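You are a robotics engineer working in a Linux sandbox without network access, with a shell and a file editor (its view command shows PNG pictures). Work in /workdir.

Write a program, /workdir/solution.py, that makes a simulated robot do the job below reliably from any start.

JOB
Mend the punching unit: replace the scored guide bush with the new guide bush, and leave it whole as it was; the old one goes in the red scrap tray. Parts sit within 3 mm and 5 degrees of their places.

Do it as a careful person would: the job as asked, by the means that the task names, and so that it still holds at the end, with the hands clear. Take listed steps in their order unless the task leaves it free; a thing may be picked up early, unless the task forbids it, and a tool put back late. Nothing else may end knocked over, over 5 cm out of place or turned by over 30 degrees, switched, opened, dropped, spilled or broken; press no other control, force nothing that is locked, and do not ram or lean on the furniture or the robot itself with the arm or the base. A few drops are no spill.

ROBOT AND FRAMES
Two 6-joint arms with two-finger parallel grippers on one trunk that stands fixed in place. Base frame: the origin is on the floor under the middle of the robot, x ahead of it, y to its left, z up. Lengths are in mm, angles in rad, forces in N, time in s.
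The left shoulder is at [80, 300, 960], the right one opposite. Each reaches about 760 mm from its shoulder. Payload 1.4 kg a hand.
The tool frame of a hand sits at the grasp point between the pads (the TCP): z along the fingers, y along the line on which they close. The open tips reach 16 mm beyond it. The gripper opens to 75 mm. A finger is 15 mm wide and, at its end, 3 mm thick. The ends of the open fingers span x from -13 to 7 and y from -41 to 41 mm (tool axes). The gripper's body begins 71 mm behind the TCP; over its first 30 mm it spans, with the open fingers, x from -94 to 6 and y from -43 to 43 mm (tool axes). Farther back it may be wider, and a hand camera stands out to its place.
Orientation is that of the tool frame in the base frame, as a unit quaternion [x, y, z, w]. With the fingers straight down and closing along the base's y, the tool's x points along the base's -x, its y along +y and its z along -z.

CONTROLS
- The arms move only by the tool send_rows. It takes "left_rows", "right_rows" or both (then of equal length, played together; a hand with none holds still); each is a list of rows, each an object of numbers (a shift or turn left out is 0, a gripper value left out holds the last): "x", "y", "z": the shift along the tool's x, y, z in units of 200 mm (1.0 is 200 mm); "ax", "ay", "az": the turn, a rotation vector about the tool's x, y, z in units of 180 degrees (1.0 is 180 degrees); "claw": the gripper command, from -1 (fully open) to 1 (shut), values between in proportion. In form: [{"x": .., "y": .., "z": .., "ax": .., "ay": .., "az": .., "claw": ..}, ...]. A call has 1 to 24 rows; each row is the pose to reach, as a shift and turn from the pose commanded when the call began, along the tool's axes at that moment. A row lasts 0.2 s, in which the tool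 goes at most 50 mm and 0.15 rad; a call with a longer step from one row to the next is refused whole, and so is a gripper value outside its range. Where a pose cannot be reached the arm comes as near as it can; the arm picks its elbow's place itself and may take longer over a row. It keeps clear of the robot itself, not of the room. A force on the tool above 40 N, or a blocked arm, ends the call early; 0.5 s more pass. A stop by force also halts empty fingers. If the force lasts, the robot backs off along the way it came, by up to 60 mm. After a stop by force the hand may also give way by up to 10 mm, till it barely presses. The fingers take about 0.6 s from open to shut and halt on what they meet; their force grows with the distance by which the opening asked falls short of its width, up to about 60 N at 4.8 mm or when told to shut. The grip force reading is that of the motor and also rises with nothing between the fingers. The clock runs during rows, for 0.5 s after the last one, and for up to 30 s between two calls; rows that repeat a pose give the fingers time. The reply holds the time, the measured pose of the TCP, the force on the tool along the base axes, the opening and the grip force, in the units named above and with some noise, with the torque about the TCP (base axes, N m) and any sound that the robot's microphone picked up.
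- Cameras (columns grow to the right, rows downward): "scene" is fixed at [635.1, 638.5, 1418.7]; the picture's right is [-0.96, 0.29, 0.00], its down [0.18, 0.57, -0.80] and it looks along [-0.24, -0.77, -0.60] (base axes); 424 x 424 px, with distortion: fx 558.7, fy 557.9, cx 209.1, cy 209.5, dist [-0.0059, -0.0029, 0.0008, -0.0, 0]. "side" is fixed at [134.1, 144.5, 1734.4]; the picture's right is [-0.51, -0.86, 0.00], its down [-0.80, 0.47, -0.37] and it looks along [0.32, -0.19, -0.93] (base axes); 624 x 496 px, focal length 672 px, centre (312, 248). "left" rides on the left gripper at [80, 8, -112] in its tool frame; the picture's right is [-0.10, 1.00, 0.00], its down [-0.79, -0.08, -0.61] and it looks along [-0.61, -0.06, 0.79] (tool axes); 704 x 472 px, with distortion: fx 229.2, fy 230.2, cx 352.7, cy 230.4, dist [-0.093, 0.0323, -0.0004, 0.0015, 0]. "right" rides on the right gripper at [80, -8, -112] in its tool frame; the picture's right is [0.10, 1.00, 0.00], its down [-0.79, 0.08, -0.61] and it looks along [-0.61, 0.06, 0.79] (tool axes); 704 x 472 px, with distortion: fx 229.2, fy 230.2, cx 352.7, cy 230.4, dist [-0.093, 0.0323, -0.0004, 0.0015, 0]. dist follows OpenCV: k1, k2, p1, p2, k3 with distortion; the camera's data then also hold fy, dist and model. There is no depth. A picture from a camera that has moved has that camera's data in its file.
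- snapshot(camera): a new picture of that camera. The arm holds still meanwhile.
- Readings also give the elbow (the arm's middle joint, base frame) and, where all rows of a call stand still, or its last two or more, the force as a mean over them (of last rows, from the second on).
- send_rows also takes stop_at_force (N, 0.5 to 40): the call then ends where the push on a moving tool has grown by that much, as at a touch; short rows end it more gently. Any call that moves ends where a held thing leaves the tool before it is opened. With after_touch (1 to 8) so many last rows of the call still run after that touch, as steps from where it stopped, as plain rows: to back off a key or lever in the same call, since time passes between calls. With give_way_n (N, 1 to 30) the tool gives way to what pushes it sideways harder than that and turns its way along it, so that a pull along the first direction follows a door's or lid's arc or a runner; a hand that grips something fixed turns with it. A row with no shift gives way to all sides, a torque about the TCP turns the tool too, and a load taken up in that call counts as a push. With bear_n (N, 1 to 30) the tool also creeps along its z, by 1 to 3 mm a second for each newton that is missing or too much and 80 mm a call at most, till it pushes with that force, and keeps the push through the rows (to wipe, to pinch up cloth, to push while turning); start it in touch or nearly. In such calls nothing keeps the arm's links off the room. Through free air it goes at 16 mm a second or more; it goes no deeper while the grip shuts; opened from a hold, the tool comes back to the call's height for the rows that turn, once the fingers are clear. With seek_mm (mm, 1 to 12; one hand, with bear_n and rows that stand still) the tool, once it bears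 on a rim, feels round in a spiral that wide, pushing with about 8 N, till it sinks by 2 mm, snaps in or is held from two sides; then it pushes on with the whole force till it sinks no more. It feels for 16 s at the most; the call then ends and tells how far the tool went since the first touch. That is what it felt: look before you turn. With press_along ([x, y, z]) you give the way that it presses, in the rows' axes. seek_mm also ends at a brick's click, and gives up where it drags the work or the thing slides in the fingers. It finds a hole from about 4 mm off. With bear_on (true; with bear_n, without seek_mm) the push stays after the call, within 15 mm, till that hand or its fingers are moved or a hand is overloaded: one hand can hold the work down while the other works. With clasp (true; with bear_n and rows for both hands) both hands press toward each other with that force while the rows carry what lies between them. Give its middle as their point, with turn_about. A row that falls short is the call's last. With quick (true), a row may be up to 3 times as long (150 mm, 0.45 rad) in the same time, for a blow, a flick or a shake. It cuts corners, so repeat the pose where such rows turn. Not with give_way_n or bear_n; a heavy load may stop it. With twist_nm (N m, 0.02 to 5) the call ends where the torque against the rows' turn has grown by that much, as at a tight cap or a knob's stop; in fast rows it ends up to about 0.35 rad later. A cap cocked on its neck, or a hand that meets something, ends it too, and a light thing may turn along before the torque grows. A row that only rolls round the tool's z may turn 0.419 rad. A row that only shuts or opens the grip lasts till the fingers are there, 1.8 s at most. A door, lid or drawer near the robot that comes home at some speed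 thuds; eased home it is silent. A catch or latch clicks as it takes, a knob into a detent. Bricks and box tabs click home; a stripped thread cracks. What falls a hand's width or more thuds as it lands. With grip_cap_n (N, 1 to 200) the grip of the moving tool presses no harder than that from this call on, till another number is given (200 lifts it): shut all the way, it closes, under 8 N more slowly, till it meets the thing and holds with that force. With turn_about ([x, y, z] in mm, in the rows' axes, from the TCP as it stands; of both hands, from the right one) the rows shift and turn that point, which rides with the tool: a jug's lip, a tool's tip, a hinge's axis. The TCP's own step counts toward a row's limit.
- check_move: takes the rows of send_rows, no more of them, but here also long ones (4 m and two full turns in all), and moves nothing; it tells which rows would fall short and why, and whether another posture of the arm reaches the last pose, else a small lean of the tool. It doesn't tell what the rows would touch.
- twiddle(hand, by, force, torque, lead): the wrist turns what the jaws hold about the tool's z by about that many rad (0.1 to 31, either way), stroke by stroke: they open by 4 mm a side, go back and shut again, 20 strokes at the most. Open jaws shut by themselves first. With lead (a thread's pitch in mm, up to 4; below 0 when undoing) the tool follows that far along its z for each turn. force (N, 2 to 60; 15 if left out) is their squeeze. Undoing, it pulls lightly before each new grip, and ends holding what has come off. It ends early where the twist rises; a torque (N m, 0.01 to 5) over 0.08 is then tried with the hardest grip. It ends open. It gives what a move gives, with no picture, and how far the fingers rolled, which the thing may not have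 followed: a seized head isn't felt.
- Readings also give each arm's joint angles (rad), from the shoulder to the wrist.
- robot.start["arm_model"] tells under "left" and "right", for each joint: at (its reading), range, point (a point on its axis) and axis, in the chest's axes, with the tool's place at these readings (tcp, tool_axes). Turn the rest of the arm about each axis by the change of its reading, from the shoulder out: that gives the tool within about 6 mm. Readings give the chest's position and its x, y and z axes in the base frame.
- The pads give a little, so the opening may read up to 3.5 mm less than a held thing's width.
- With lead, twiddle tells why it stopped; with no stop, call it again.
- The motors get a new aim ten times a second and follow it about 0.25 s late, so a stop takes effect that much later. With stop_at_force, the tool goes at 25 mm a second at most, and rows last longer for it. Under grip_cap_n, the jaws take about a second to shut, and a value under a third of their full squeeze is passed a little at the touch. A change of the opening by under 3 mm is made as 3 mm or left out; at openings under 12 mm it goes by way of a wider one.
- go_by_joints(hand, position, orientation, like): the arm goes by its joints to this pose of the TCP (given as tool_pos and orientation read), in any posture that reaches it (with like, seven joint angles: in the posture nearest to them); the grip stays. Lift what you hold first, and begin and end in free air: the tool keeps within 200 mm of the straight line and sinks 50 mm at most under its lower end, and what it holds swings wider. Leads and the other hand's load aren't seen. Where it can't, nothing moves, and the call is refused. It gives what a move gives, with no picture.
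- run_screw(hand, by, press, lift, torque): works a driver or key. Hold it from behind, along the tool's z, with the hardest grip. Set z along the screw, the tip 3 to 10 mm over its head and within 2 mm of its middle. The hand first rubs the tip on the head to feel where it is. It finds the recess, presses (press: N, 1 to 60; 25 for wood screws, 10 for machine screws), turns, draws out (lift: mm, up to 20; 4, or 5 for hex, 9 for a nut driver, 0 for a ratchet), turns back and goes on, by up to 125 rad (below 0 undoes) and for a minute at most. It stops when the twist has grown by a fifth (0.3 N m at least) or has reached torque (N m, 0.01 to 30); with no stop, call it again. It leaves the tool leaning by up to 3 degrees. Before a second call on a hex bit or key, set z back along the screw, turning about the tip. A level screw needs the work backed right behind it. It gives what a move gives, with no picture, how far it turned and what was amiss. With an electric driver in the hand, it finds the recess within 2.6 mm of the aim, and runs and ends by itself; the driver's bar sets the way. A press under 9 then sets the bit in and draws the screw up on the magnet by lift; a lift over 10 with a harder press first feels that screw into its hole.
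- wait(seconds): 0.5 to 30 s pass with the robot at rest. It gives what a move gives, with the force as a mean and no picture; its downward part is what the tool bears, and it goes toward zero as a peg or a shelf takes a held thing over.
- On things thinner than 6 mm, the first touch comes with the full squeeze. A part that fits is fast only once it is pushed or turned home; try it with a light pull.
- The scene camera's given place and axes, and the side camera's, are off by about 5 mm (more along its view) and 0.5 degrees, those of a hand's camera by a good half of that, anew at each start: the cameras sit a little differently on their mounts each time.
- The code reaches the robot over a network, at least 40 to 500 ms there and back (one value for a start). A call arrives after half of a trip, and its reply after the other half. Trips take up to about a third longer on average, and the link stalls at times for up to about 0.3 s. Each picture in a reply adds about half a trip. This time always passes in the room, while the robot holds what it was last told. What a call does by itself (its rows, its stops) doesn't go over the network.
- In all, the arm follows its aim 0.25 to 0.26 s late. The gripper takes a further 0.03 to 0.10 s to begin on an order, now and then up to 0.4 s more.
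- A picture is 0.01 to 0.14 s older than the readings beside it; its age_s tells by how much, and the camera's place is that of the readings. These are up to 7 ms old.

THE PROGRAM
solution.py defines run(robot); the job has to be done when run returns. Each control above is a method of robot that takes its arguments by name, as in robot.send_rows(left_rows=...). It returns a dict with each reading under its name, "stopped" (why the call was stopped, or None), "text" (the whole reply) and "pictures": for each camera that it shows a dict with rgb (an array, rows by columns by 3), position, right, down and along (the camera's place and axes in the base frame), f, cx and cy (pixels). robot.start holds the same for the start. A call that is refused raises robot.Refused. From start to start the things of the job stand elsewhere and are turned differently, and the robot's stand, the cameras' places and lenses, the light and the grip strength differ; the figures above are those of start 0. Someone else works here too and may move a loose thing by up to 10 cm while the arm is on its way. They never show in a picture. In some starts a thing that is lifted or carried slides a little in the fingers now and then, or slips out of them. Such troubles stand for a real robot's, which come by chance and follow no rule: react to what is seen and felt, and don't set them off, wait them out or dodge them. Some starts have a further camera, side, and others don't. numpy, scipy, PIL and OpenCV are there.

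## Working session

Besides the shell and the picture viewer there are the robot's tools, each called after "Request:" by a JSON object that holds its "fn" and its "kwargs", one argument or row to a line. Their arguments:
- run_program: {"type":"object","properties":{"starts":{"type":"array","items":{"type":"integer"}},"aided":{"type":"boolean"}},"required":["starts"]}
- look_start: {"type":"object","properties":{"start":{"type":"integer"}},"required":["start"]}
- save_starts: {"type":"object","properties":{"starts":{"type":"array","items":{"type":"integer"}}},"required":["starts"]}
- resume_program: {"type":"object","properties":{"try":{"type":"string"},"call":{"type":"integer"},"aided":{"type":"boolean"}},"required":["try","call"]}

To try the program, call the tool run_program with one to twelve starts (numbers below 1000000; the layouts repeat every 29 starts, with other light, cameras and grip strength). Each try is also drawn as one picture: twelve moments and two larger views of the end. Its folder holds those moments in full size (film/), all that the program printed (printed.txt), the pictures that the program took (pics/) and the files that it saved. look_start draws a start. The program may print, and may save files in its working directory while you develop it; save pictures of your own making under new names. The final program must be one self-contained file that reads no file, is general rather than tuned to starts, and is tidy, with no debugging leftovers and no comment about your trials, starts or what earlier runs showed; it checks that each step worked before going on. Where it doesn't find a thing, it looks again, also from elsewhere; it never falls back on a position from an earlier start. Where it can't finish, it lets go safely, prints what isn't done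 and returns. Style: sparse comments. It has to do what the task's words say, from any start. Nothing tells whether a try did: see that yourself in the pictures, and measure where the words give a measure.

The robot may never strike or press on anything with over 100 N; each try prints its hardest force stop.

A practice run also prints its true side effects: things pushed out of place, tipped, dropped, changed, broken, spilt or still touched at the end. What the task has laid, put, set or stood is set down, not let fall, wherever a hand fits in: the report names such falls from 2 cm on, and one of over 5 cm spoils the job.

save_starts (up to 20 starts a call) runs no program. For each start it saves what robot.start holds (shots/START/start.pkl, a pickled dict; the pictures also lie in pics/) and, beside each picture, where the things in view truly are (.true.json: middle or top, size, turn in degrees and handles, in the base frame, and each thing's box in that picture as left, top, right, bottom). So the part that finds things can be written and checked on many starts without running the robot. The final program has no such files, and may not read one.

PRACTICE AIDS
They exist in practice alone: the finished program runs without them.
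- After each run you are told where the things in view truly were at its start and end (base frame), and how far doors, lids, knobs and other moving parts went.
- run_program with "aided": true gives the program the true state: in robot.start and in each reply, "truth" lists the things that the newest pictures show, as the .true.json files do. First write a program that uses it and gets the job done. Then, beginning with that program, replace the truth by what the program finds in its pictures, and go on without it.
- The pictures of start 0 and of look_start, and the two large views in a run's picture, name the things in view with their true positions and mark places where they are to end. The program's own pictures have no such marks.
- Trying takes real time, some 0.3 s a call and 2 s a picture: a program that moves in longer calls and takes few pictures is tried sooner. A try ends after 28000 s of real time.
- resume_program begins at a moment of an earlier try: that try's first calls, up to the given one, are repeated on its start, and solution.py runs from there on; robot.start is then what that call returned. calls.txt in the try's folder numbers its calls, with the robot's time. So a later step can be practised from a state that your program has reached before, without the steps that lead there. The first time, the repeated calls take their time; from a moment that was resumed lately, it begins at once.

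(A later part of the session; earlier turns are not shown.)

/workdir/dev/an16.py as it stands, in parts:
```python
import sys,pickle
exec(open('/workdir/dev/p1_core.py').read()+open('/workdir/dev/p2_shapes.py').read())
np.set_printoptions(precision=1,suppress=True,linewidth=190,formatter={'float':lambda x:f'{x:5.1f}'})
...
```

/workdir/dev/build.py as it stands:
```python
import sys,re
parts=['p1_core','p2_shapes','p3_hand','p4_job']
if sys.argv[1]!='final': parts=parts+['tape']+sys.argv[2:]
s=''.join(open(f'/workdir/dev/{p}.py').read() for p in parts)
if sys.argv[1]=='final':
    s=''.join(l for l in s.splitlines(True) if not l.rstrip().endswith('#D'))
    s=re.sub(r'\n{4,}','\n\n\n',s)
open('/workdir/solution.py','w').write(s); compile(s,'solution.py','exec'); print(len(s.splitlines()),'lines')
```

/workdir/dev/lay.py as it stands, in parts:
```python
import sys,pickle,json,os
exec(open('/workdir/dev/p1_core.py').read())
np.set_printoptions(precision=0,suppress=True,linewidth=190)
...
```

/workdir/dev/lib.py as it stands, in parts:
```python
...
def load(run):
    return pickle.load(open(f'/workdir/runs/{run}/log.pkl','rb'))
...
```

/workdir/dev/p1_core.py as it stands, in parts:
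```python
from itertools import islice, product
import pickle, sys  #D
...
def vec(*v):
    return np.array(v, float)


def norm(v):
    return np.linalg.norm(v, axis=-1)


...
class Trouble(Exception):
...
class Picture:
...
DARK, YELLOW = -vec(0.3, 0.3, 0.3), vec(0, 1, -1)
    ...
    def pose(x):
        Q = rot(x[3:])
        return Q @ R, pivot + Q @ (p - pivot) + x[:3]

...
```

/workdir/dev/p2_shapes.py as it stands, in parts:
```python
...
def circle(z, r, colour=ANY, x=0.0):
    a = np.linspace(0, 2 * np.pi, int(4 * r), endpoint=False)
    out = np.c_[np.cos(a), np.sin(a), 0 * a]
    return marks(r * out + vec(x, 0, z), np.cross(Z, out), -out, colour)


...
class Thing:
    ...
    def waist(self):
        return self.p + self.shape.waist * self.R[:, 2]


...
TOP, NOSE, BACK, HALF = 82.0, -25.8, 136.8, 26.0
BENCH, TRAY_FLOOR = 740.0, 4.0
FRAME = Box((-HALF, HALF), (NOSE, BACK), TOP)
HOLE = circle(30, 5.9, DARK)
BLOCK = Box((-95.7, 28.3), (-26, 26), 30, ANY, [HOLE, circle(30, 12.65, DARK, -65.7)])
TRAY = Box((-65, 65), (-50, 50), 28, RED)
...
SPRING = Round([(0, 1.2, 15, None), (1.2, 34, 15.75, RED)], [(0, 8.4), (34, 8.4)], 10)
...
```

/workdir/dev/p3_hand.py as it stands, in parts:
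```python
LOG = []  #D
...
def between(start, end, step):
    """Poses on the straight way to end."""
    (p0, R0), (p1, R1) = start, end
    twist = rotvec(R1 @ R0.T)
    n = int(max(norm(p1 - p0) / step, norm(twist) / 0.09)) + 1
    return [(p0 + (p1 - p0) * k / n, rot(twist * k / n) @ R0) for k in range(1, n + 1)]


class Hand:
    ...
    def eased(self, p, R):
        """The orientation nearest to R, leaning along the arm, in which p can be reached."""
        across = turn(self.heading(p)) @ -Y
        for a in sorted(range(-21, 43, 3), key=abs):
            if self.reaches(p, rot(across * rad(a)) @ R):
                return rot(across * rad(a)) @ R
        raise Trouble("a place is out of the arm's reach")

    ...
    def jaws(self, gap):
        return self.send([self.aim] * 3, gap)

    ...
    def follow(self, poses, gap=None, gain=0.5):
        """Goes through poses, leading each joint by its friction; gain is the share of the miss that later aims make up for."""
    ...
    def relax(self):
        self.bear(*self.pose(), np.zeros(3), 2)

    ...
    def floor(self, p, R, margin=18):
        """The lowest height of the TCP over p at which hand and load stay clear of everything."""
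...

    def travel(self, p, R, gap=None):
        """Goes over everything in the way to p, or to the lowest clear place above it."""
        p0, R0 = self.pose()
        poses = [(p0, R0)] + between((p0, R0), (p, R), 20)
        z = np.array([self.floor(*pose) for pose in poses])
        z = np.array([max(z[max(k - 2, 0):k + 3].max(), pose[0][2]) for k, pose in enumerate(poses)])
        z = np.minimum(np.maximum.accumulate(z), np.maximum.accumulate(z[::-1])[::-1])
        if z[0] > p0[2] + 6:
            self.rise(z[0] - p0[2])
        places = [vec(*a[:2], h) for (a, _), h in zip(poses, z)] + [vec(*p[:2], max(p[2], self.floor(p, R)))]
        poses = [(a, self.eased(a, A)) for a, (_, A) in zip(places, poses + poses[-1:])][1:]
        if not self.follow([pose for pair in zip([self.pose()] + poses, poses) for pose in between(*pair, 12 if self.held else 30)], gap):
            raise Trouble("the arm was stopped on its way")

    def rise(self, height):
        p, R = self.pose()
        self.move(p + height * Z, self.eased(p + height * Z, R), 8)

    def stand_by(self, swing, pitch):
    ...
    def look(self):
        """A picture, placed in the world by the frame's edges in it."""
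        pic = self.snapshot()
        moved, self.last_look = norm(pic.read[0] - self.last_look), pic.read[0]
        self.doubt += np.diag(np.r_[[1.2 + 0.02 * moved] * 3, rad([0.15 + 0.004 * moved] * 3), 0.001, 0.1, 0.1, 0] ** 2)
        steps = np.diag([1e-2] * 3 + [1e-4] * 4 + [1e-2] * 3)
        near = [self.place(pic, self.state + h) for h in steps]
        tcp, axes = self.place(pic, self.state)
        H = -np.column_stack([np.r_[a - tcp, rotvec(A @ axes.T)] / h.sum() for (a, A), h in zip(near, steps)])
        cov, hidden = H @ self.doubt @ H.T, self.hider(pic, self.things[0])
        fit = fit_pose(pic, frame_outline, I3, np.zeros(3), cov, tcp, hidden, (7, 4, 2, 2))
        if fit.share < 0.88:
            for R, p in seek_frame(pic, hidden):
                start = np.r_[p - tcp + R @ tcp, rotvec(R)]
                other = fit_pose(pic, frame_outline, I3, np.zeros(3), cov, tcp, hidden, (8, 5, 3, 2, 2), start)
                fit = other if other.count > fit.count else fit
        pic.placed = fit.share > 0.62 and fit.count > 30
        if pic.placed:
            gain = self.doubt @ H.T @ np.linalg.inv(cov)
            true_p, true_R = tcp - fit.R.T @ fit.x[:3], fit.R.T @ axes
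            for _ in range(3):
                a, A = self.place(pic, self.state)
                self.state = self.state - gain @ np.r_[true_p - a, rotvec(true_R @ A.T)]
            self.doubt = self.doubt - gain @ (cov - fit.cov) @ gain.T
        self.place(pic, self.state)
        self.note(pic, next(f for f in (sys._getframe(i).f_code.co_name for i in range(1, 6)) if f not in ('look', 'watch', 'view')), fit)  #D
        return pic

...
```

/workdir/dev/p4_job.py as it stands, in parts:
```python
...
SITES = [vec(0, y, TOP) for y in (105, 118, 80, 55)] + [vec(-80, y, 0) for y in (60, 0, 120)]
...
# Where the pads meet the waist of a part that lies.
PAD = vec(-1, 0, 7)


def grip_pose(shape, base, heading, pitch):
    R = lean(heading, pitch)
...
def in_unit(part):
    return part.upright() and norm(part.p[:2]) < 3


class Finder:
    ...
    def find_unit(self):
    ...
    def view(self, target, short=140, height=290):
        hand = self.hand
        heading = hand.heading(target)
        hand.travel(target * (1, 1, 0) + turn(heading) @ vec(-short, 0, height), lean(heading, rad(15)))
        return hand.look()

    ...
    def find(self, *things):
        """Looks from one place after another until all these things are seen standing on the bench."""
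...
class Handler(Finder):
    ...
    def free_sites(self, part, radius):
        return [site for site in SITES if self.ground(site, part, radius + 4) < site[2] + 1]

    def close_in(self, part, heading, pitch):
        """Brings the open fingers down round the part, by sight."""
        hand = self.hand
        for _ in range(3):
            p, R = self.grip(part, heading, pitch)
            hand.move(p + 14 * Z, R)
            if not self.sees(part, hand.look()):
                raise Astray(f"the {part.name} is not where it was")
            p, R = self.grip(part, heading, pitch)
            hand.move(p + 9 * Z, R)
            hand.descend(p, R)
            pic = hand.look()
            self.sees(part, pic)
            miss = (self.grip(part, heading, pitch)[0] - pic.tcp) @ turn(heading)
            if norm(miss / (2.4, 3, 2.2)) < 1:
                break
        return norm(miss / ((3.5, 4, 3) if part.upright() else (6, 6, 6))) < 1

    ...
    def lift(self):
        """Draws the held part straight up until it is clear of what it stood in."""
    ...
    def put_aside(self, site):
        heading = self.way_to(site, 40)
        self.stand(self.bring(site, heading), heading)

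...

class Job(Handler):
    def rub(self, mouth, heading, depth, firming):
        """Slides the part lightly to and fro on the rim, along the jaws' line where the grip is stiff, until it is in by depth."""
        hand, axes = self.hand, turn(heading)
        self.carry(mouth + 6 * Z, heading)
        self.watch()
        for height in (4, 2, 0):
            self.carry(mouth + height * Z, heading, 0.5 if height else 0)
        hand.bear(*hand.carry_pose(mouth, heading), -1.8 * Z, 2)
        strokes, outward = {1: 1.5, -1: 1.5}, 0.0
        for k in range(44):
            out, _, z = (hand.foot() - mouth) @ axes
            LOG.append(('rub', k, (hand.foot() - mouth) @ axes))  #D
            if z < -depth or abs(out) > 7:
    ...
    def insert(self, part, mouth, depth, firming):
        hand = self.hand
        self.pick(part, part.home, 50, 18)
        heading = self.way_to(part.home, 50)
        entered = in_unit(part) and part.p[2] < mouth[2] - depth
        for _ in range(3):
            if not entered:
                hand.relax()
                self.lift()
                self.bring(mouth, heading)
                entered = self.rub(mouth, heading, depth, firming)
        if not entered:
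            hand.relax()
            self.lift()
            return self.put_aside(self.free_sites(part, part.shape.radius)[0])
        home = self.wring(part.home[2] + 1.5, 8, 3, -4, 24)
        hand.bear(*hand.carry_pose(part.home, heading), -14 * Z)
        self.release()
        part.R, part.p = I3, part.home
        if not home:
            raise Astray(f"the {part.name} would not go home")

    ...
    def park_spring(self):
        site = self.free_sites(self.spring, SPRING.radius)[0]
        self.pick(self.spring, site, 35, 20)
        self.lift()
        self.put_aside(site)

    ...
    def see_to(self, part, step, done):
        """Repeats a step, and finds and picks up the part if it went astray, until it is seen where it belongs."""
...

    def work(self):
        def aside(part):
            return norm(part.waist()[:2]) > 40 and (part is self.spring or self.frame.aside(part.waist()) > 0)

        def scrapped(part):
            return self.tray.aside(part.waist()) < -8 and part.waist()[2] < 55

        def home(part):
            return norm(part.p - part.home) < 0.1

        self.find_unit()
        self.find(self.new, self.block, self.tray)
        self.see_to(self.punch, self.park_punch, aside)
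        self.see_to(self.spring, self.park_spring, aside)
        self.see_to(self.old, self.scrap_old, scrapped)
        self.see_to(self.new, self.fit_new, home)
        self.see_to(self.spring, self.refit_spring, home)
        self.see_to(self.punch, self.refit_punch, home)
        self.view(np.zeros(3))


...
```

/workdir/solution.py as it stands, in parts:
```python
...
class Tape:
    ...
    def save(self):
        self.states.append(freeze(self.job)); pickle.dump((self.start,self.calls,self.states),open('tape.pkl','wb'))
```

View /workdir/runs/025_start25/film.png

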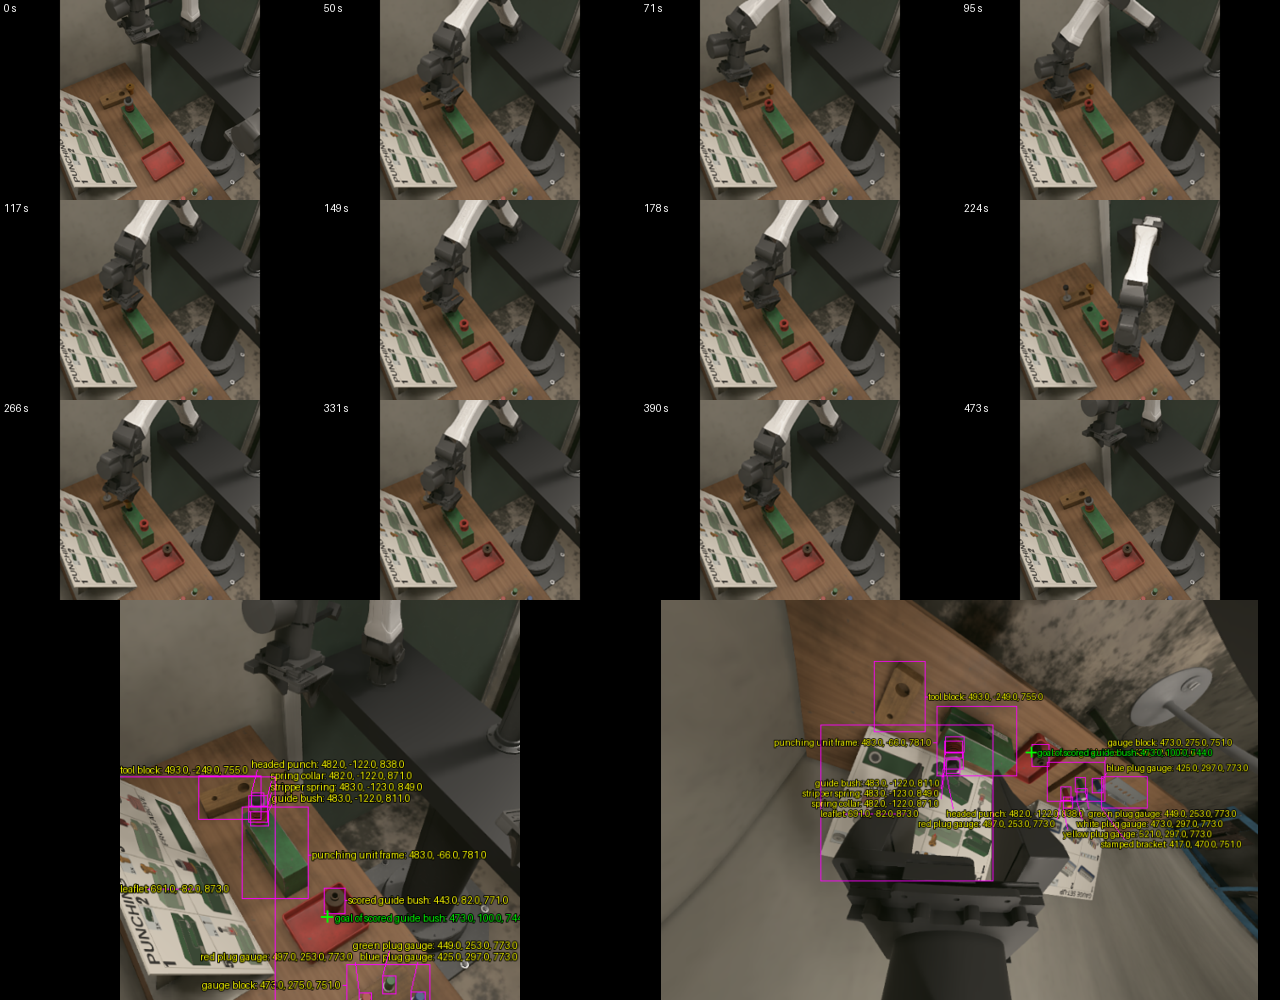

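```bash
cd /workdir && python3 - <<'E'
p='dev/p3_hand.py'; s=open(p).read()
a=s.index('    def travel(self'); b=s.index('    def rise(self')
s=s[:a]+'''    def travel(self, p, R, gap=None):
        """Goes over everything in the way to p, or to the lowest clear place above it."""
        for _ in range(2):
            p0, R0 = self.pose()
            poses = [(p0, R0)] + between((p0, R0), (p, R), 20)
            z = np.array([self.floor(*pose) for pose in poses])
            z = np.array([max(z[max(k - 2, 0):k + 3].max(), pose[0][2]) for k, pose in enumerate(poses)])
            z = np.minimum(np.maximum.accumulate(z), np.maximum.accumulate(z[::-1])[::-1])
            if z[0] > p0[2] + 6:
                self.rise(z[0] - p0[2])
            places = [vec(*a[:2], h) for (a, _), h in zip(poses, z)] + [vec(*p[:2], max(p[2], self.floor(p, R)))]
            poses = [(a, self.eased(a, A)) for a, (_, A) in zip(places, poses + poses[-1:])][1:]
            if self.follow([pose for pair in zip([self.pose()] + poses, poses) for pose in between(*pair, 12 if self.held else 30)], gap):
                return
            self.rise(40)
        raise Trouble("the arm was stopped on its way")

'''+s[b:]
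open(p,'w').write(s)
p='dev/p4_job.py'; s=open(p).read()
a=s.index('    def work(self):')
s=s[:a]+'''    def let_go(self):
        """Sets down what is still held and takes the hand clear."""
        hand = self.hand
        with suppress(Trouble):
            if hand and hand.held:
                hand.relax()
                self.lift()
                part = hand.held
                self.put_aside(self.block.p + self.block.R @ vec(WIDE_HOLE, 0, -50) if part is self.punch else self.free_site(part))
        with suppress(Trouble):
            if hand:
                hand.held = None
                hand.jaws(min(hand.gap + 20, 75))
                hand.rise(60)

    def work(self):
        def aside(part):
            return norm(part.waist()[:2]) > 40 and (part is self.spring or self.frame.aside(part.waist()) > 0)

        def scrapped(part):
            return self.tray.aside(part.waist()) < -8 and part.waist()[2] < 55

        def home(part):
            return norm(part.p - part.home) < 0.1

        self.find_unit()
        self.find(self.new, self.block, self.tray)
        for task, part, step, done in zip(TASKS, (self.punch, self.spring, self.old, self.new, self.spring, self.punch),
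                                          (self.park_punch, self.park_spring, self.scrap_old, self.fit_new, self.refit_spring, self.refit_punch),
                                          (aside, aside, scrapped, home, home, home)):
            try:
                self.see_to(part, step, done)
                self.left.remove(task)
            except Trouble as trouble:
                if part is not self.old or in_unit(part):
                    raise
                print("Trouble:", trouble)
                self.let_go()
        self.view(np.zeros(3))


def run(robot):
    robot = Tape(robot)  #D
    job = Job(robot)
    try:
        job.work()
    except (Trouble, robot.Refused) as trouble:
        print("Trouble:", trouble)
        job.let_go()
    finally:  #D
        pickle.dump(LOG, open('log.pkl', 'wb')); robot.save()  #D
    if job.left:
        print("Not done:", "; ".join(job.left))
'''
s=s.replace('''class Job(Handler):
''','''class Job(Handler):
    def __init__(self, robot):
        super().__init__(robot)
        self.left = list(TASKS)

''')
s=s.replace('''PAD = vec(-1, 0, 7)
''','''PAD = vec(-1, 0, 7)
TASKS = ("take out the punch and its collar", "take off the spring", "put the scored bush in the scrap tray",
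         "fit the new bush", "put back the spring", "put back the punch and its collar")
''')
s=s.replace('''    def close_in(self''','''    def free_site(self, part):
        return (self.free_sites(part, part.shape.radius) + SITES)[0]

    def close_in(self''')
s=s.replace("self.free_sites(part, part.shape.radius)[0])","self.free_site(part))").replace("self.free_sites(self.spring, SPRING.radius)[0]","self.free_site(self.spring)")
open(p,'w').write(s)
p='dev/p2_shapes.py'; s=open(p).read()
s=s.replace("BENCH, TRAY_FLOOR = 740.0, 4.0","BENCH, TRAY_FLOOR, WIDE_HOLE = 740.0, 4.0, -65.7").replace("circle(30, 12.65, DARK, -65.7)","circle(30, 12.65, DARK, WIDE_HOLE)")
open(p,'w').write(s)
p='dev/p1_core.py'; s=open(p).read()
s=s.replace("from itertools import","from contextlib import suppress\nfrom itertools import",1)
open(p,'w').write(s)
E
sed -i "s/if f not in ('look', 'watch', 'view'))/if f not in ('look', 'watch', 'view', '<genexpr>'))/; s/for i in range(1, 6))/for i in range(1, 7))/" dev/p3_hand.py
python3 dev/build.py final; grep -n "pic.log\|LOG\|pickle\|sys\.\|\.raw\|reply = reply" solution.py; for r in runs/022* runs/023* runs/024*; do python3 - $r <<'E'
import sys,pickle
exec(open('/workdir/dev/lib.py').read())
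r=sys.argv[1].split('/')[-1]
try:
    L=load(r)
    for l in L:
        if l[0]=='send' and l[2]['stopped'] and 'left the tool' in l[2]['stopped']: print(r,'slip at',l[2]['clock'])
except Exception as e: print(r,e)
E
done
```

```text
1441 lines
022_start0 slip at 138.3
023_start0 slip at 253.8
024_start18 slip at 157.3
```

Request:
{"fn": "run_program", "kwargs": {
  "starts": [40,41]
}}

```text
start 40: the program ran to its end; ended at 532 s after 335 calls; force stops 0; side effects: none; picture: runs/026_start40/film.png
truly, at the start (base frame, mm): guide bush middle [407.0, -126.0, 767.0], turned 147.0 degrees; stripper spring middle [483.0, -122.0, 849.0], turned -90.0 degrees; spring collar middle [483.0, -122.0, 871.0], turned -90.0 degrees; headed punch middle [483.0, -122.0, 838.0], turned -90.0 degrees; scored guide bush middle [483.0, -122.0, 811.0], turned -90.0 degrees; red scrap tray top [473.0, 100.0, 744.0], turned -90.0 degrees; tool block middle [463.0, -215.0, 755.0], turned -90.0 degrees; punching unit frame middle [483.0, -66.0, 781.0], turned -90.0 degrees; scrap tray middle [473.0, 100.0, 754.0], turned -90.0 degrees; green plug gauge middle [449.0, 253.0, 773.0], turned -90.0 degrees; blue plug gauge middle [425.0, 297.0, 773.0], turned -90.0 degrees; red plug gauge middle [497.0, 253.0, 773.0], turned -90.0 degrees; white plug gauge middle [473.0, 297.0, 773.0], turned -90.0 degrees; gauge block middle [473.0, 275.0, 751.0], turned -90.0 degrees; leaflet middle [677.0, -186.0, 873.0], turned -84.0 degrees; yellow plug gauge middle [521.0, 297.0, 773.0], turned -90.0 degrees
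truly, at the end (base frame, mm): guide bush middle [483.0, -122.0, 811.0], turned 143.0 degrees; stripper spring middle [483.0, -122.0, 849.0], turned -86.0 degrees; spring collar middle [482.0, -122.0, 871.0], turned -80.0 degrees; headed punch middle [483.0, -122.0, 838.0], turned -91.0 degrees; scored guide bush middle [497.0, -170.0, 781.0], turned 67.0 degrees; red scrap tray top [473.0, 100.0, 744.0], turned -90.0 degrees; blue plug gauge middle [425.0, 297.0, 773.0], turned -90.0 degrees; tool block middle [463.0, -218.0, 755.0], turned -91.0 degrees; punching unit frame middle [483.0, -66.0, 781.0], turned -90.0 degrees; green plug gauge middle [449.0, 253.0, 773.0], turned -90.0 degrees; white plug gauge middle [473.0, 297.0, 773.0], turned -90.0 degrees; red plug gauge middle [497.0, 253.0, 773.0], turned -90.0 degrees; gauge block middle [473.0, 275.0, 751.0], turned -90.0 degrees; yellow plug gauge middle [521.0, 297.0, 773.0], turned -90.0 degrees; stamped bracket middle [417.0, 470.0, 751.0], turned -90.0 degrees; leaflet middle [677.0, -186.0, 873.0], turned -84.0 degrees
Trouble: the scored bush lies where it can't be gripped
Not done: put the scored bush in the scrap tray

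start 41: the program ran to its end; ended at 434 s after 295 calls; force stops 0; side effects: none; picture: runs/026_start41/film.png
truly, at the start (base frame, mm): guide bush middle [442.0, -291.0, 767.0], turned -108.0 degrees; stripper spring middle [483.0, -122.0, 849.0], turned -90.0 degrees; spring collar middle [483.0, -122.0, 871.0], turned -90.0 degrees; headed punch middle [483.0, -122.0, 838.0], turned -90.0 degrees; scored guide bush middle [483.0, -122.0, 811.0], turned -90.0 degrees; red scrap tray top [473.0, 100.0, 744.0], turned -90.0 degrees; blue plug gauge middle [425.0, 297.0, 773.0], turned -90.0 degrees; green plug gauge middle [449.0, 253.0, 773.0], turned -90.0 degrees; white plug gauge middle [473.0, 297.0, 773.0], turned -90.0 degrees; tool block middle [463.0, -215.0, 755.0], turned -90.0 degrees; red plug gauge middle [497.0, 253.0, 773.0], turned -90.0 degrees; gauge block middle [473.0, 275.0, 751.0], turned -90.0 degrees; yellow plug gauge middle [521.0, 297.0, 773.0], turned -90.0 degrees; punching unit frame middle [483.0, -66.0, 781.0], turned -90.0 degrees; stamped bracket middle [417.0, 470.0, 751.0], turned -90.0 degrees; scrap tray middle [473.0, 100.0, 754.0], turned -90.0 degrees
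truly, at the end (base frame, mm): guide bush middle [483.0, -122.0, 812.0], turned -81.0 degrees; stripper spring middle [483.0, -122.0, 849.0], turned -85.0 degrees; spring collar middle [482.0, -122.0, 871.0], turned -89.0 degrees; headed punch middle [482.0, -122.0, 838.0], turned -92.0 degrees; scored guide bush middle [443.0, 80.0, 771.0], turned -68.0 degrees; red scrap tray top [473.0, 100.0, 744.0], turned -90.0 degrees; tool block middle [463.0, -215.0, 755.0], turned -90.0 degrees; blue plug gauge middle [425.0, 297.0, 773.0], turned -90.0 degrees; punching unit frame middle [483.0, -66.0, 781.0], turned -90.0 degrees; green plug gauge middle [449.0, 253.0, 773.0], turned -90.0 degrees; white plug gauge middle [473.0, 297.0, 773.0], turned -90.0 degrees; red plug gauge middle [497.0, 253.0, 773.0], turned -90.0 degrees; gauge block middle [473.0, 275.0, 751.0], turned -90.0 degrees; yellow plug gauge middle [521.0, 297.0, 773.0], turned -90.0 degrees; stamped bracket middle [417.0, 470.0, 751.0], turned -90.0 degrees; leaflet middle [681.0, -161.0, 873.0], turned -87.0 degrees
```

View /workdir/runs/026_start40/film.png

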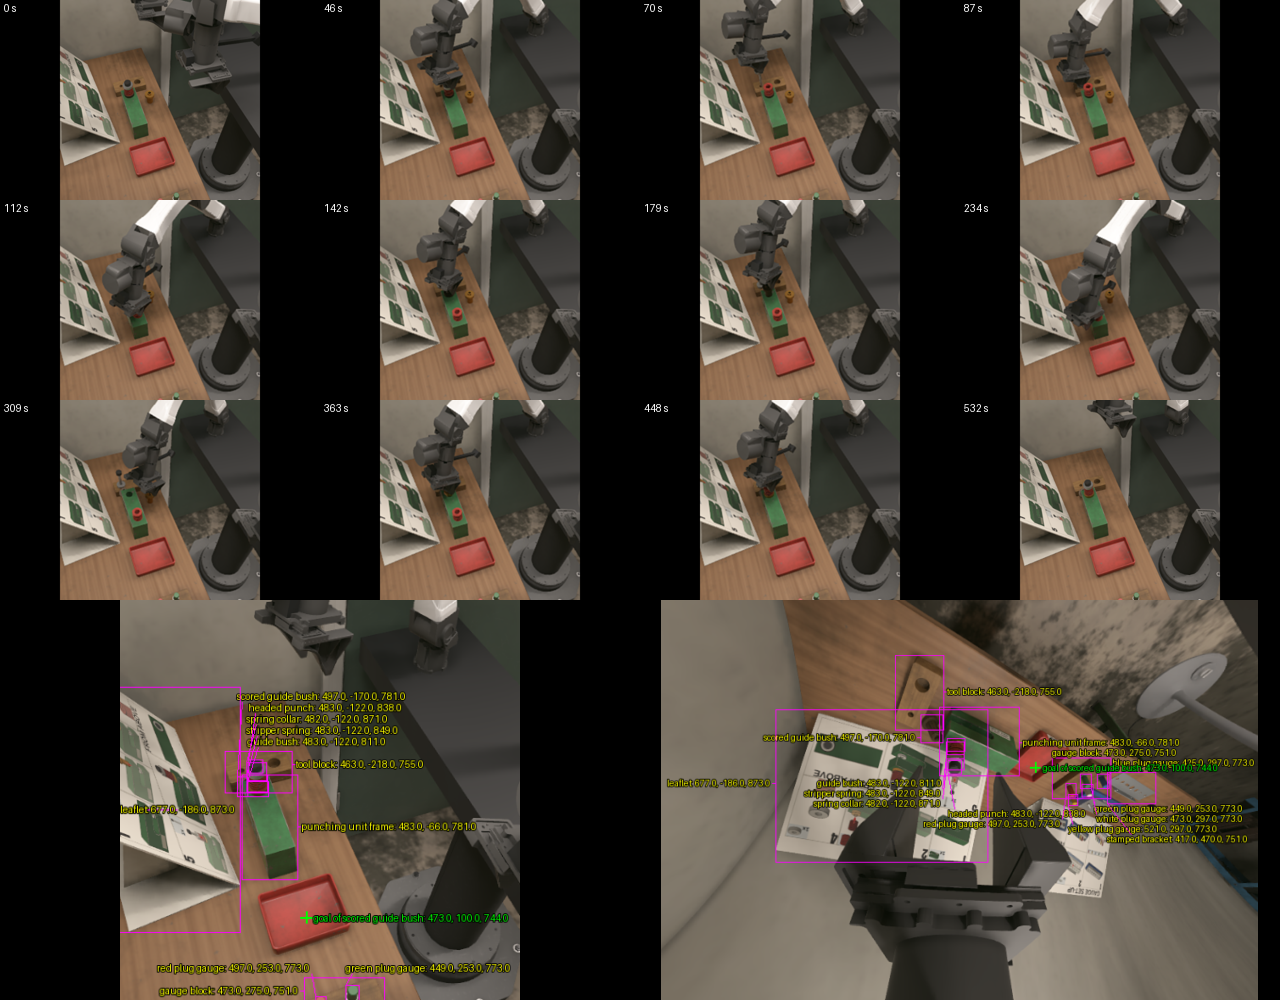

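```bash
cd /workdir && cp solution.py dev/old/fallback_026.py; ls runs/026_start40 runs/026_start40/pics | head -20; ls runs/026_start40/pics | wc -l; grep -n -i "stop\|left the" runs/026_start40/calls.txt | head; sed -n 1,6p runs/026_start40/calls.txt | cut -c1-200
```

```text
runs/026_start40:
calls.txt
film
film.png
pics
printed.txt
solution.py

runs/026_start40/pics:
000_left.json
000_left.png
000_right.json
000_right.png
000_scene.json
000_scene.png
000_side.json
000_side.png
003_left.json
003_left.png
004_right.json
172
1 2.8 s send_rows
2 4.7 s send_rows
3 4.9 s snapshot
4 18.4 s snapshot
5 29.7 s send_rows
6 29.9 s snapshot
```

```bash
cd /workdir && python3 dev/build.py dev
```

```text
1503 lines
```

Request:
{"fn": "run_program", "kwargs": {
  "starts": [40,0,18],
  "aided": true
}}

```text
start 40: the program ran to its end; ended at 547 s after 385 calls; force stops 0; side effects: none; picture: runs/027_start40/film.png
truly, at the start (base frame, mm): guide bush middle [407.0, -126.0, 767.0], turned 147.0 degrees; stripper spring middle [483.0, -122.0, 849.0], turned -90.0 degrees; spring collar middle [483.0, -122.0, 871.0], turned -90.0 degrees; headed punch middle [483.0, -122.0, 838.0], turned -90.0 degrees; scored guide bush middle [483.0, -122.0, 811.0], turned -90.0 degrees; red scrap tray top [473.0, 100.0, 744.0], turned -90.0 degrees; tool block middle [463.0, -215.0, 755.0], turned -90.0 degrees; punching unit frame middle [483.0, -66.0, 781.0], turned -90.0 degrees; scrap tray middle [473.0, 100.0, 754.0], turned -90.0 degrees; green plug gauge middle [449.0, 253.0, 773.0], turned -90.0 degrees; blue plug gauge middle [425.0, 297.0, 773.0], turned -90.0 degrees; red plug gauge middle [497.0, 253.0, 773.0], turned -90.0 degrees; white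 plug gauge middle [473.0, 297.0, 773.0], turned -90.0 degrees; gauge block middle [473.0, 275.0, 751.0], turned -90.0 degrees; leaflet middle [677.0, -186.0, 873.0], turned -84.0 degrees; yellow plug gauge middle [521.0, 297.0, 773.0], turned -90.0 degrees
truly, at the end (base frame, mm): guide bush middle [483.0, -122.0, 812.0], turned 173.0 degrees; stripper spring middle [483.0, -123.0, 849.0], turned -85.0 degrees; spring collar middle [482.0, -122.0, 871.0], turned -88.0 degrees; headed punch middle [482.0, -122.0, 838.0], turned -87.0 degrees; scored guide bush middle [443.0, 81.0, 771.0], turned -61.0 degrees; red scrap tray top [473.0, 100.0, 744.0], turned -90.0 degrees; blue plug gauge middle [425.0, 297.0, 773.0], turned -90.0 degrees; tool block middle [463.0, -215.0, 755.0], turned -90.0 degrees; punching unit frame middle [483.0, -66.0, 781.0], turned -90.0 degrees; green plug gauge middle [449.0, 253.0, 773.0], turned -90.0 degrees; white plug gauge middle [473.0, 297.0, 773.0], turned -90.0 degrees; red plug gauge middle [497.0, 253.0, 773.0], turned -90.0 degrees; gauge block middle [473.0, 275.0, 751.0], turned -90.0 degrees; yellow plug gauge middle [521.0, 297.0, 773.0], turned -90.0 degrees; stamped bracket middle [417.0, 470.0, 751.0], turned -90.0 degrees; leaflet middle [677.0, -186.0, 873.0], turned -84.0 degrees

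start 0: the program ran to its end; ended at 437 s after 336 calls; force stops 0; side effects: none; picture: runs/027_start0/film.png
truly, at the start (base frame, mm): guide bush middle [415.0, -159.0, 767.0], turned -17.0 degrees; stripper spring middle [483.0, -122.0, 849.0], turned -90.0 degrees; spring collar middle [483.0, -122.0, 871.0], turned -90.0 degrees; headed punch middle [483.0, -122.0, 838.0], turned -90.0 degrees; scored guide bush middle [483.0, -122.0, 811.0], turned -90.0 degrees; red scrap tray top [473.0, 100.0, 744.0], turned -90.0 degrees; blue plug gauge middle [425.0, 297.0, 773.0], turned -90.0 degrees; green plug gauge middle [449.0, 253.0, 773.0], turned -90.0 degrees; white plug gauge middle [473.0, 297.0, 773.0], turned -90.0 degrees; tool block middle [463.0, -215.0, 755.0], turned -90.0 degrees; red plug gauge middle [497.0, 253.0, 773.0], turned -90.0 degrees; gauge block middle [473.0, 275.0, 751.0], turned -90.0 degrees; yellow plug gauge middle [521.0, 297.0, 773.0], turned -90.0 degrees; punching unit frame middle [483.0, -66.0, 781.0], turned -90.0 degrees; stamped bracket middle [417.0, 470.0, 751.0], turned -90.0 degrees; scrap tray middle [473.0, 100.0, 754.0], turned -90.0 degrees
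truly, at the end (base frame, mm): guide bush middle [483.0, -122.0, 811.0], turned -19.0 degrees; stripper spring middle [482.0, -123.0, 849.0], turned -89.0 degrees; spring collar middle [483.0, -122.0, 871.0], turned -90.0 degrees; headed punch middle [483.0, -122.0, 838.0], turned -92.0 degrees; scored guide bush middle [446.0, 83.0, 771.0], turned -72.0 degrees; red scrap tray top [473.0, 100.0, 744.0], turned -90.0 degrees; tool block middle [462.0, -215.0, 755.0], turned -90.0 degrees; blue plug gauge middle [425.0, 297.0, 773.0], turned -90.0 degrees; punching unit frame middle [483.0, -66.0, 781.0], turned -90.0 degrees; green plug gauge middle [449.0, 253.0, 773.0], turned -90.0 degrees; white plug gauge middle [473.0, 297.0, 773.0], turned -90.0 degrees; red plug gauge middle [497.0, 253.0, 773.0], turned -90.0 degrees; gauge block middle [473.0, 275.0, 751.0], turned -90.0 degrees; yellow plug gauge middle [521.0, 297.0, 773.0], turned -90.0 degrees; stamped bracket middle [417.0, 470.0, 751.0], turned -90.0 degrees; leaflet middle [678.0, -166.0, 873.0], turned -92.0 degrees

start 18: the program ran to its end; ended at 862 s after 592 calls; force stops 0; side effects: none; picture: runs/027_start18/film.png
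truly, at the start (base frame, mm): guide bush middle [628.0, 225.0, 767.0], turned -8.0 degrees; stripper spring middle [534.0, 220.0, 849.0], turned -45.0 degrees; spring collar middle [534.0, 220.0, 871.0], turned -45.0 degrees; headed punch middle [534.0, 220.0, 838.0], turned -45.0 degrees; scored guide bush middle [534.0, 220.0, 811.0], turned -45.0 degrees; red scrap tray top [370.0, 370.0, 744.0], turned -45.0 degrees; scrap tray middle [370.0, 370.0, 754.0], turned -45.0 degrees; green plug gauge middle [245.0, 461.0, 773.0], turned -45.0 degrees; punching unit frame middle [495.0, 259.0, 781.0], turned -45.0 degrees; red plug gauge middle [279.0, 495.0, 773.0], turned -45.0 degrees; door middle [298.0, -511.0, 999.0], turned to 0.0 degrees (shut 0.0, open 100.0); blue plug gauge middle [197.0, 475.0, 773.0], turned -45.0 degrees; white plug gauge middle [231.0, 509.0, 773.0], turned -45.0 degrees; gauge block middle [246.0, 494.0, 751.0], turned -45.0 degrees; yellow plug gauge middle [264.0, 543.0, 773.0], turned -45.0 degrees; leaflet middle [666.0, 383.0, 873.0], turned -45.0 degrees
truly, at the end (base frame, mm): guide bush middle [534.0, 220.0, 811.0], turned 52.0 degrees; stripper spring middle [534.0, 219.0, 849.0], turned -46.0 degrees; spring collar middle [609.0, 164.0, 775.0], turned -35.0 degrees; headed punch middle [609.0, 164.0, 798.0], turned -33.0 degrees; scored guide bush middle [333.0, 363.0, 771.0], turned -21.0 degrees; red scrap tray top [370.0, 370.0, 744.0], turned -45.0 degrees; door middle [298.0, -511.0, 999.0], turned to 0.0 degrees (shut 0.0, open 100.0); tool block middle [585.0, 140.0, 755.0], turned -45.0 degrees; punching unit frame middle [495.0, 259.0, 781.0], turned -45.0 degrees; leaflet middle [666.0, 383.0, 873.0],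 turned -45.0 degrees; scrap tray middle [370.0, 370.0, 754.0], turned -45.0 degrees
truly, parts that move: door turns from 0 (shut) to 100 (open) degrees: 0 at the start, 0 to 0 on the way, 0 at the end
Trouble: the collar has come off the punch
Not done: put back the punch and its collar
```

```bash
cd /workdir && for s in 40 0 18; do echo == $s; python3 dev/show.py 027_start$s | grep -E "astray|found|drop|STOP|plan|turn|\|slid" | cut -c1-220; done
```

```text
== 40
   plan punch (15.1 22.4 18.0)
   plan spring (27.4 23.2 18.0)
   plan scored bush (17.5 23.0 22.0)
(2.8 1.2 77.2)F3 (4.0 1.0 79.5)F3 (2.8 0.6 82.0)F3 (6.1 2.9 85.1)F3 33 c127 lift 0.91/266 tcp(-2.1 -0.6 148.2) g34.4 part(-0.5 1.3 92.2) tilt(1.3 0.7) err(2.1 2.1 2.7) T2 held 0.71 113 (-3.2 -3.1 -0.1) (0.3 -0.4 -0.0)|sl
   plan new bush (14.3 26.7 18.0)
   astray the new bush could not be gripped
   found new bush (-71.2 8.8 25.9) (0.3 1.0 -0.1) 43.35
   turn new bush 561 45 33 (-80.0 60.0 0.0) -90 51
   astray the new bush is not where it was
   found new bush (-47.6 93.6 11.4) (-0.4 -0.9 0.2) 43.35
   turn new bush 58 27 45 (-80.0 60.0 0.0) 75 -36
   found new bush (-77.6 58.9 0.1) (0.0 0.0 1.0) 43.35
   plan new bush (14.3 35.4 18.0)
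   plan spring (26.6 34.5 18.0)
   plan punch (17.4 11.3 22.0)
== 0
   plan punch (15.1 21.6 18.0)
   plan spring (27.4 22.8 18.0)
   plan scored bush (17.5 23.0 22.0)
(2.2 2.0 77.9)F3    STOP 117 stopped in row 5 (right hand): the held thing left the tool; the commanded pose is now the measured one []
   drop scored bush (9.1 3.5 88.3)
   astray the scored bush slipped out of the fingers
   found scored bush (-0.1 0.6 77.0) (0.0 0.0 1.0) 43.35
   plan scored bush (3.2 23.0 22.0)
(-0.4 1.5 77.0)F5 (0.9 -0.1 79.2)F5 (0.3 2.1 81.3)F4 (6.6 4.4 89.1)F3 37 c138 lift 0.92/271 tcp(-1.4 1.7 144.4) g35.0 part(-0.1 3.5 90.8) tilt(1.1 0.4) err(-0.5 -0.8 4.3) T11 held 0.53 78 (-0.1 -1.6 -0.0) (-0.6 -0.4 0.0)
   plan new bush (14.3 21.9 18.0)
   plan spring (26.6 34.0 18.0)
   plan punch (17.4 11.0 18.0)
== 18
   plan punch (28.2 -55.0 26.0)
   plan spring (27.4 -55.4 18.0)
   plan scored bush (14.3 -55.3 14.0)
(9.1 -12.4 96.2)F3 36 c132 lift 1.00/77 tcp(5.6 -8.1 150.4) g35.3 part(6.0 -10.0 93.8) tilt(0.2 -0.4) err(1.9 -6.3 -2.7) T3 held 0.67 105 (-1.3 2.1 -0.0) (-0.1 0.5 0.0)|slid 0.85 132 (-1.1 4.5 -1.1) (3.2 0.6 -0.0)
   plan new bush (32.9 -113.0 38.0)
(-2.4 -0.0 -2.6) (-2.0 2.2 -3.2) (-1.5 -3.0 -3.2) (-1.7 1.9 -3.2) (-1.2 -3.4 -3.1) (-1.4 2.1 -3.4) (-1.1 -3.4 -3.2) (-1.1 2.1 -3.0) (-0.7 -3.4 -2.7) (-1.0 2.5 -3.2) (-0.5 -3.6 -2.9) (-1.1 2.6 -3.0) (-0.2 -3.4 -2.8) (0.5 
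54 c335 bring 0.97/162 tcp(-3.5 58.1 159.0) g35.1 part(-1.1 54.4 101.8) tilt(0.3 -0.5) err(-2.3 1.5 0.3) T0 held 0.64 101 (0.3 0.1 0.0) (0.0 0.4 0.0)|slid 0.65 103 (0.0 0.7 0.2) (0.4 0.4 0.0)
   plan new bush (14.3 -51.1 18.0)
   plan spring (26.6 -46.4 18.0)
   plan punch (38.7 -14.6 34.0)
   astray the punch could not be gripped
```

```bash
cd /workdir && python3 dev/show.py 027_start0 27 39 s | cut -c1-230
```

```text
27 c96 wring 1.00/250 tcp(-3.6 0.1 103.9) g35.0 part(0.7 1.0 47.4) tilt(0.1 -0.4) err(-0.3 0.3 -0.1) T0 
(1.1 0.9 47.8)F5       c97 n6 t138 tcp(-1.3 -2.7 105.5) lag(-16.9 -7.0 -28.6) F(1.8 2.5 -7.1) Mz-0.22 g35.0  
(2.7 0.1 49.1)F5       c98 n6 t140 tcp(-3.3 0.7 106.3) lag(-18.5 -5.8 -29.7) F(3.7 0.2 -6.0) Mz0.25 g35.0  
(1.3 1.3 49.9)F6       c99 n6 t142 tcp(-1.1 -2.4 107.0) lag(-18.0 -7.3 -31.3) F(-1.3 0.9 -7.3) Mz-0.17 g35.0  
(2.8 0.6 50.6)F6       c100 n6 t144 tcp(-3.5 1.1 108.3) lag(-20.9 -6.2 -32.8) F(2.9 1.5 -5.7) Mz0.25 g35.0  
28 c101 wring 1.00/252 tcp(-3.5 0.5 107.8) g35.0 part(0.9 1.1 51.3) tilt(-0.0 -0.1) err(-0.1 -0.5 -0.2) T0 
(0.9 1.7 51.4)F6       c102 n6 t146 tcp(-0.8 -2.6 109.2) lag(-19.1 -8.2 -33.1) F(1.7 2.6 -7.1) Mz-0.31 g35.0  
(3.3 0.3 52.8)F6       c103 n6 t148 tcp(-3.2 1.1 110.3) lag(-21.0 -6.4 -33.9) F(1.7 1.1 -5.9) Mz0.2 g34.6  
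(1.4 1.8 53.8)F7       c104 n6 t150 tcp(-0.7 -2.6 111.5) lag(-19.7 -8.5 -34.6) F(-2.5 -0.4 -9.1) Mz-0.21 g34.6  
(3.2 0.5 55.1)F7       c105 n6 t152 tcp(-2.4 -0.4 112.4) lag(-21.1 -8.4 -35.8) F(-3.7 -3.1 -6.6) Mz0.16 g34.6  
29 c106 wring 1.00/254 tcp(-3.2 0.6 112.5) g34.6 part(1.2 1.3 56.0) tilt(0.0 -0.3) err(0.2 -0.3 -0.5) T1 
(1.8 0.5 56.3)F7       c107 n6 t154 tcp(-1.1 -2.3 114.3) lag(-21.3 -8.7 -36.5) F(-3.5 -1.3 -10.0) Mz-0.26 g34.6  
(2.8 0.7 57.9)F7       c108 n6 t156 tcp(-2.2 0.4 116.1) lag(-21.7 -7.7 -36.3) F(1.5 1.2 -8.6) Mz0.12 g34.6  
(2.6 1.0 59.6)F7       c109 n6 t158 tcp(-0.7 -1.6 117.0) lag(-20.1 -7.7 -36.1) F(0.4 0.8 -5.0) Mz-0.08 g34.6  
(3.4 1.4 60.6)F7       c110 n6 t160 tcp(-2.7 0.7 123.2) lag(-22.4 -7.5 -32.5) F(5.6 2.1 -6.2) Mz0.32 g34.3  
30 c111 wring 1.00/258 tcp(-3.1 0.5 122.5) g34.3 part(1.5 1.6 66.1) tilt(-0.3 -0.6) err(0.4 -0.2 -0.4) T2 
(1.7 1.6 66.2)F5       c112 n6 t162 tcp(-1.3 -1.4 127.9) lag(-14.3 -4.5 -21.4) F(4.0 1.4 -3.0) Mz0.02 g34.3  
(2.7 2.0 71.5)F3       c113 n6 t164 tcp(-3.4 0.8 130.0) lag(-11.4 -2.9 -18.2) F(4.6 2.2 -2.4) Mz0.16 g34.3  
(1.0 1.8 73.5)F3       c114 n6 t166 tcp(-1.3 -1.6 130.7) lag(-10.1 -2.8 -19.3) F(-1.3 -0.1 -3.2) Mz-0.06 g34.3  
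(2.7 1.4 74.3)F3       c115 n6 t168 tcp(-3.2 0.9 133.8) lag(-12.3 -3.2 -18.9) F(1.8 0.1 -3.6) Mz0.08 g34.3  
31 c116 wring 1.00/266 tcp(-2.2 0.6 134.3) g34.3 part(2.2 1.7 77.9) tilt(-0.0 -0.8) err(1.2 -0.2 -0.6) T2 
(2.2 2.0 77.9)F3       c117 n6 t170 tcp(3.7 1.0 144.7) lag(-5.0 -0.1 -9.5) F(0.1 0.1 0.9) Mz-0.06 g0.0 stopped in row 5 (right hand): the held thing left the tool; the commanded pose is now the measured one 
   drop scored bush (9.1 3.5 88.3)
   astray the scored bush slipped out of the fingers
      c118 n5 t171 tcp(3.8 1.2 178.7) lag(-1.3 0.6 -10.0) F(-0.5 -0.1 -1.4) Mz0.02 g0.0  
      c119 n4 t173 tcp(-18.3 -9.3 191.2) lag(0.2 -0.4 2.4) F(-2.1 -1.2 -1.2) Mz0.02 g0.0  
32 c120 inspect 0.92/289 tcp(-18.1 -9.6 191.6) g0.0 any 1 0.6 0.7 126|any 80 0.42 0.36 66|any 80 0.39 0.43 73|any 80 0.36 0.43 81|any 1 0.59 0.73 111|any 145 0.64 0.57 109|any 51 0.58 0.52 67|any 47 0.58 0.56 73|any 145 0.56 0.64 
   found scored bush (-0.1 0.6 77.0) (0.0 0.0 1.0) 43.35
   plan scored bush (3.2 23.0 22.0)
      c121 n4 t184 tcp(-2.3 -0.9 168.8) lag(1.3 -2.0 -3.3) F(3.5 0.4 1.7) Mz0.0 g57.8  
33 c122 grasp 0.95/294 tcp(-2.7 -1.8 168.7) g57.8 
      c123 n5 t186 tcp(-3.8 -1.2 148.3) lag(2.1 -1.3 8.9) F(-1.9 -0.5 0.5) Mz0.0 g57.8  
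34 c124 close_in 0.96/299 tcp(-4.1 -1.5 149.2) g57.8 
      c125 n2 t187 tcp(-3.9 -1.3 142.4) lag(1.9 -1.1 8.0) F(-0.5 -0.7 1.9) Mz0.0 g57.8  
      c126 n1 t188 tcp(-4.1 -0.9 140.3) lag(1.5 -0.8 8.4) F(0.9 0.6 1.5) Mz-0.02 g57.8  
      c127 n1 t189 tcp(-4.1 -1.3 138.4) lag(1.3 -1.2 8.5) F(0.0 -0.9 0.8) Mz0.01 g57.8  
      c128 n1 t190 tcp(-3.8 -1.5 137.5) lag(1.3 -1.6 9.6) F(-0.4 -0.3 1.7) Mz-0.07 g57.8  
      c129 n1 t191 tcp(-3.2 -1.3 133.9) lag(1.8 -1.7 8.0) F(-0.5 -0.2 1.5) Mz-0.03 g57.8  
35 c130 close_in 0.97/295 tcp(-3.4 -0.7 133.8) g57.8 
      c131 n3 t193 tcp(-3.2 -0.1 130.9) lag(1.8 -1.0 5.0) F(-1.3 -2.0 0.9) Mz0.0 g35.0  
36 c132 take_hold 0.97/300 tcp(-3.3 -0.1 130.5) g35.0 
(-0.4 1.5 77.0)F5       c133 n6 t195 tcp(-2.2 -2.3 132.7) lag(-16.9 -8.1 -26.3) F(-4.0 -1.3 -7.6) Mz-0.15 g35.0  
(0.9 -0.1 79.2)F5       c134 n6 t197 tcp(-3.1 1.3 134.8) lag(-16.3 -5.4 -24.7) F(-1.9 -2.0 -4.5) Mz0.06 g35.0  
(0.3 2.1 81.3)F4       c135 n6 t199 tcp(2.5 1.6 142.5) lag(-10.2 -3.1 -17.4) F(0.3 1.0 -3.1) Mz-0.07 g35.0  
(6.6 4.4 89.1)F3       c136 n2 t200 tcp(2.1 2.0 141.4) lag(-1.4 -0.3 -1.9) F(1.5 0.9 0.5) Mz0.0 g35.0  
      c137 n3 t201 tcp(-0.7 1.9 144.7) lag(-4.6 -2.0 -4.5) F(-3.4 -1.1 -3.7) Mz0.03 g35.0  
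37 c138 lift 0.92/271 tcp(-1.4 1.7 144.4) g35.0 part(-0.1 3.5 90.8) tilt(1.1 0.4) err(-0.5 -0.8 4.3) T11 held 0.53 78 (-0.1 -1.6 -0.0) (-0.6 -0.4 0.0)|slid 0.68 100 (-5.2 -5.6 -2.3) (-7.4 7.5 0.1)
      c139 n1 t202 tcp(-1.3 2.5 155.6) lag(-3.8 -1.9 -15.0) F(2.8 1.5 -2.4) Mz0.05 g35.0  
      c140 n24 t208 tcp(-34.4 173.5 169.5) lag(-1.4 -5.1 -0.1) F(0.2 0.0 -0.5) Mz0.04 g35.0  
      c141 n8 t210 tcp(-41.0 198.9 98.3) lag(-2.6 -4.3 0.2) F(1.5 -0.6 -0.8) Mz0.04 g35.0  
38 c142 bring 0.86/96 tcp(-41.8 199.1 95.7) g35.0 part(-38.1 202.2 39.7) tilt(0.6 0.9) err(-1.8 -3.9 1.2) T2 held 0.78 114 (0.8 -0.5 -0.0) (-0.7 -0.9 0.0)|seek 0.69 0.69 143 (-7.0 221.8 -0.0)
      c143 n6 t213 tcp(-42.5 197.5 74.9) lag(-2.7 -4.8 0.9) F(0.6 0.6 -0.1) Mz-0.02 g35.0  
      c144 n1 t214 tcp(-43.2 197.5 70.8) lag(-3.7 -6.1 0.3) F(0.1 -0.1 -1.2) Mz0.05 g35.0  
      c145 n2 t215 tcp(-42.1 198.2 63.4) lag(-3.2 -6.7 0.3) F(-3.4 -2.8 0.6) Mz-0.02 g35.0  
      c146 n3 t216 tcp(-43.6 198.7 60.5) lag(3.7 2.5 11.2) F(-1.3 -2.4 1.7) Mz0.02 g35.0  
      c147 n3 t217 tcp(-43.5 198.8 60.2) lag(3.9 2.6 13.8) F(-1.5 -1.9 4.1) Mz0.04 g35.0  
```

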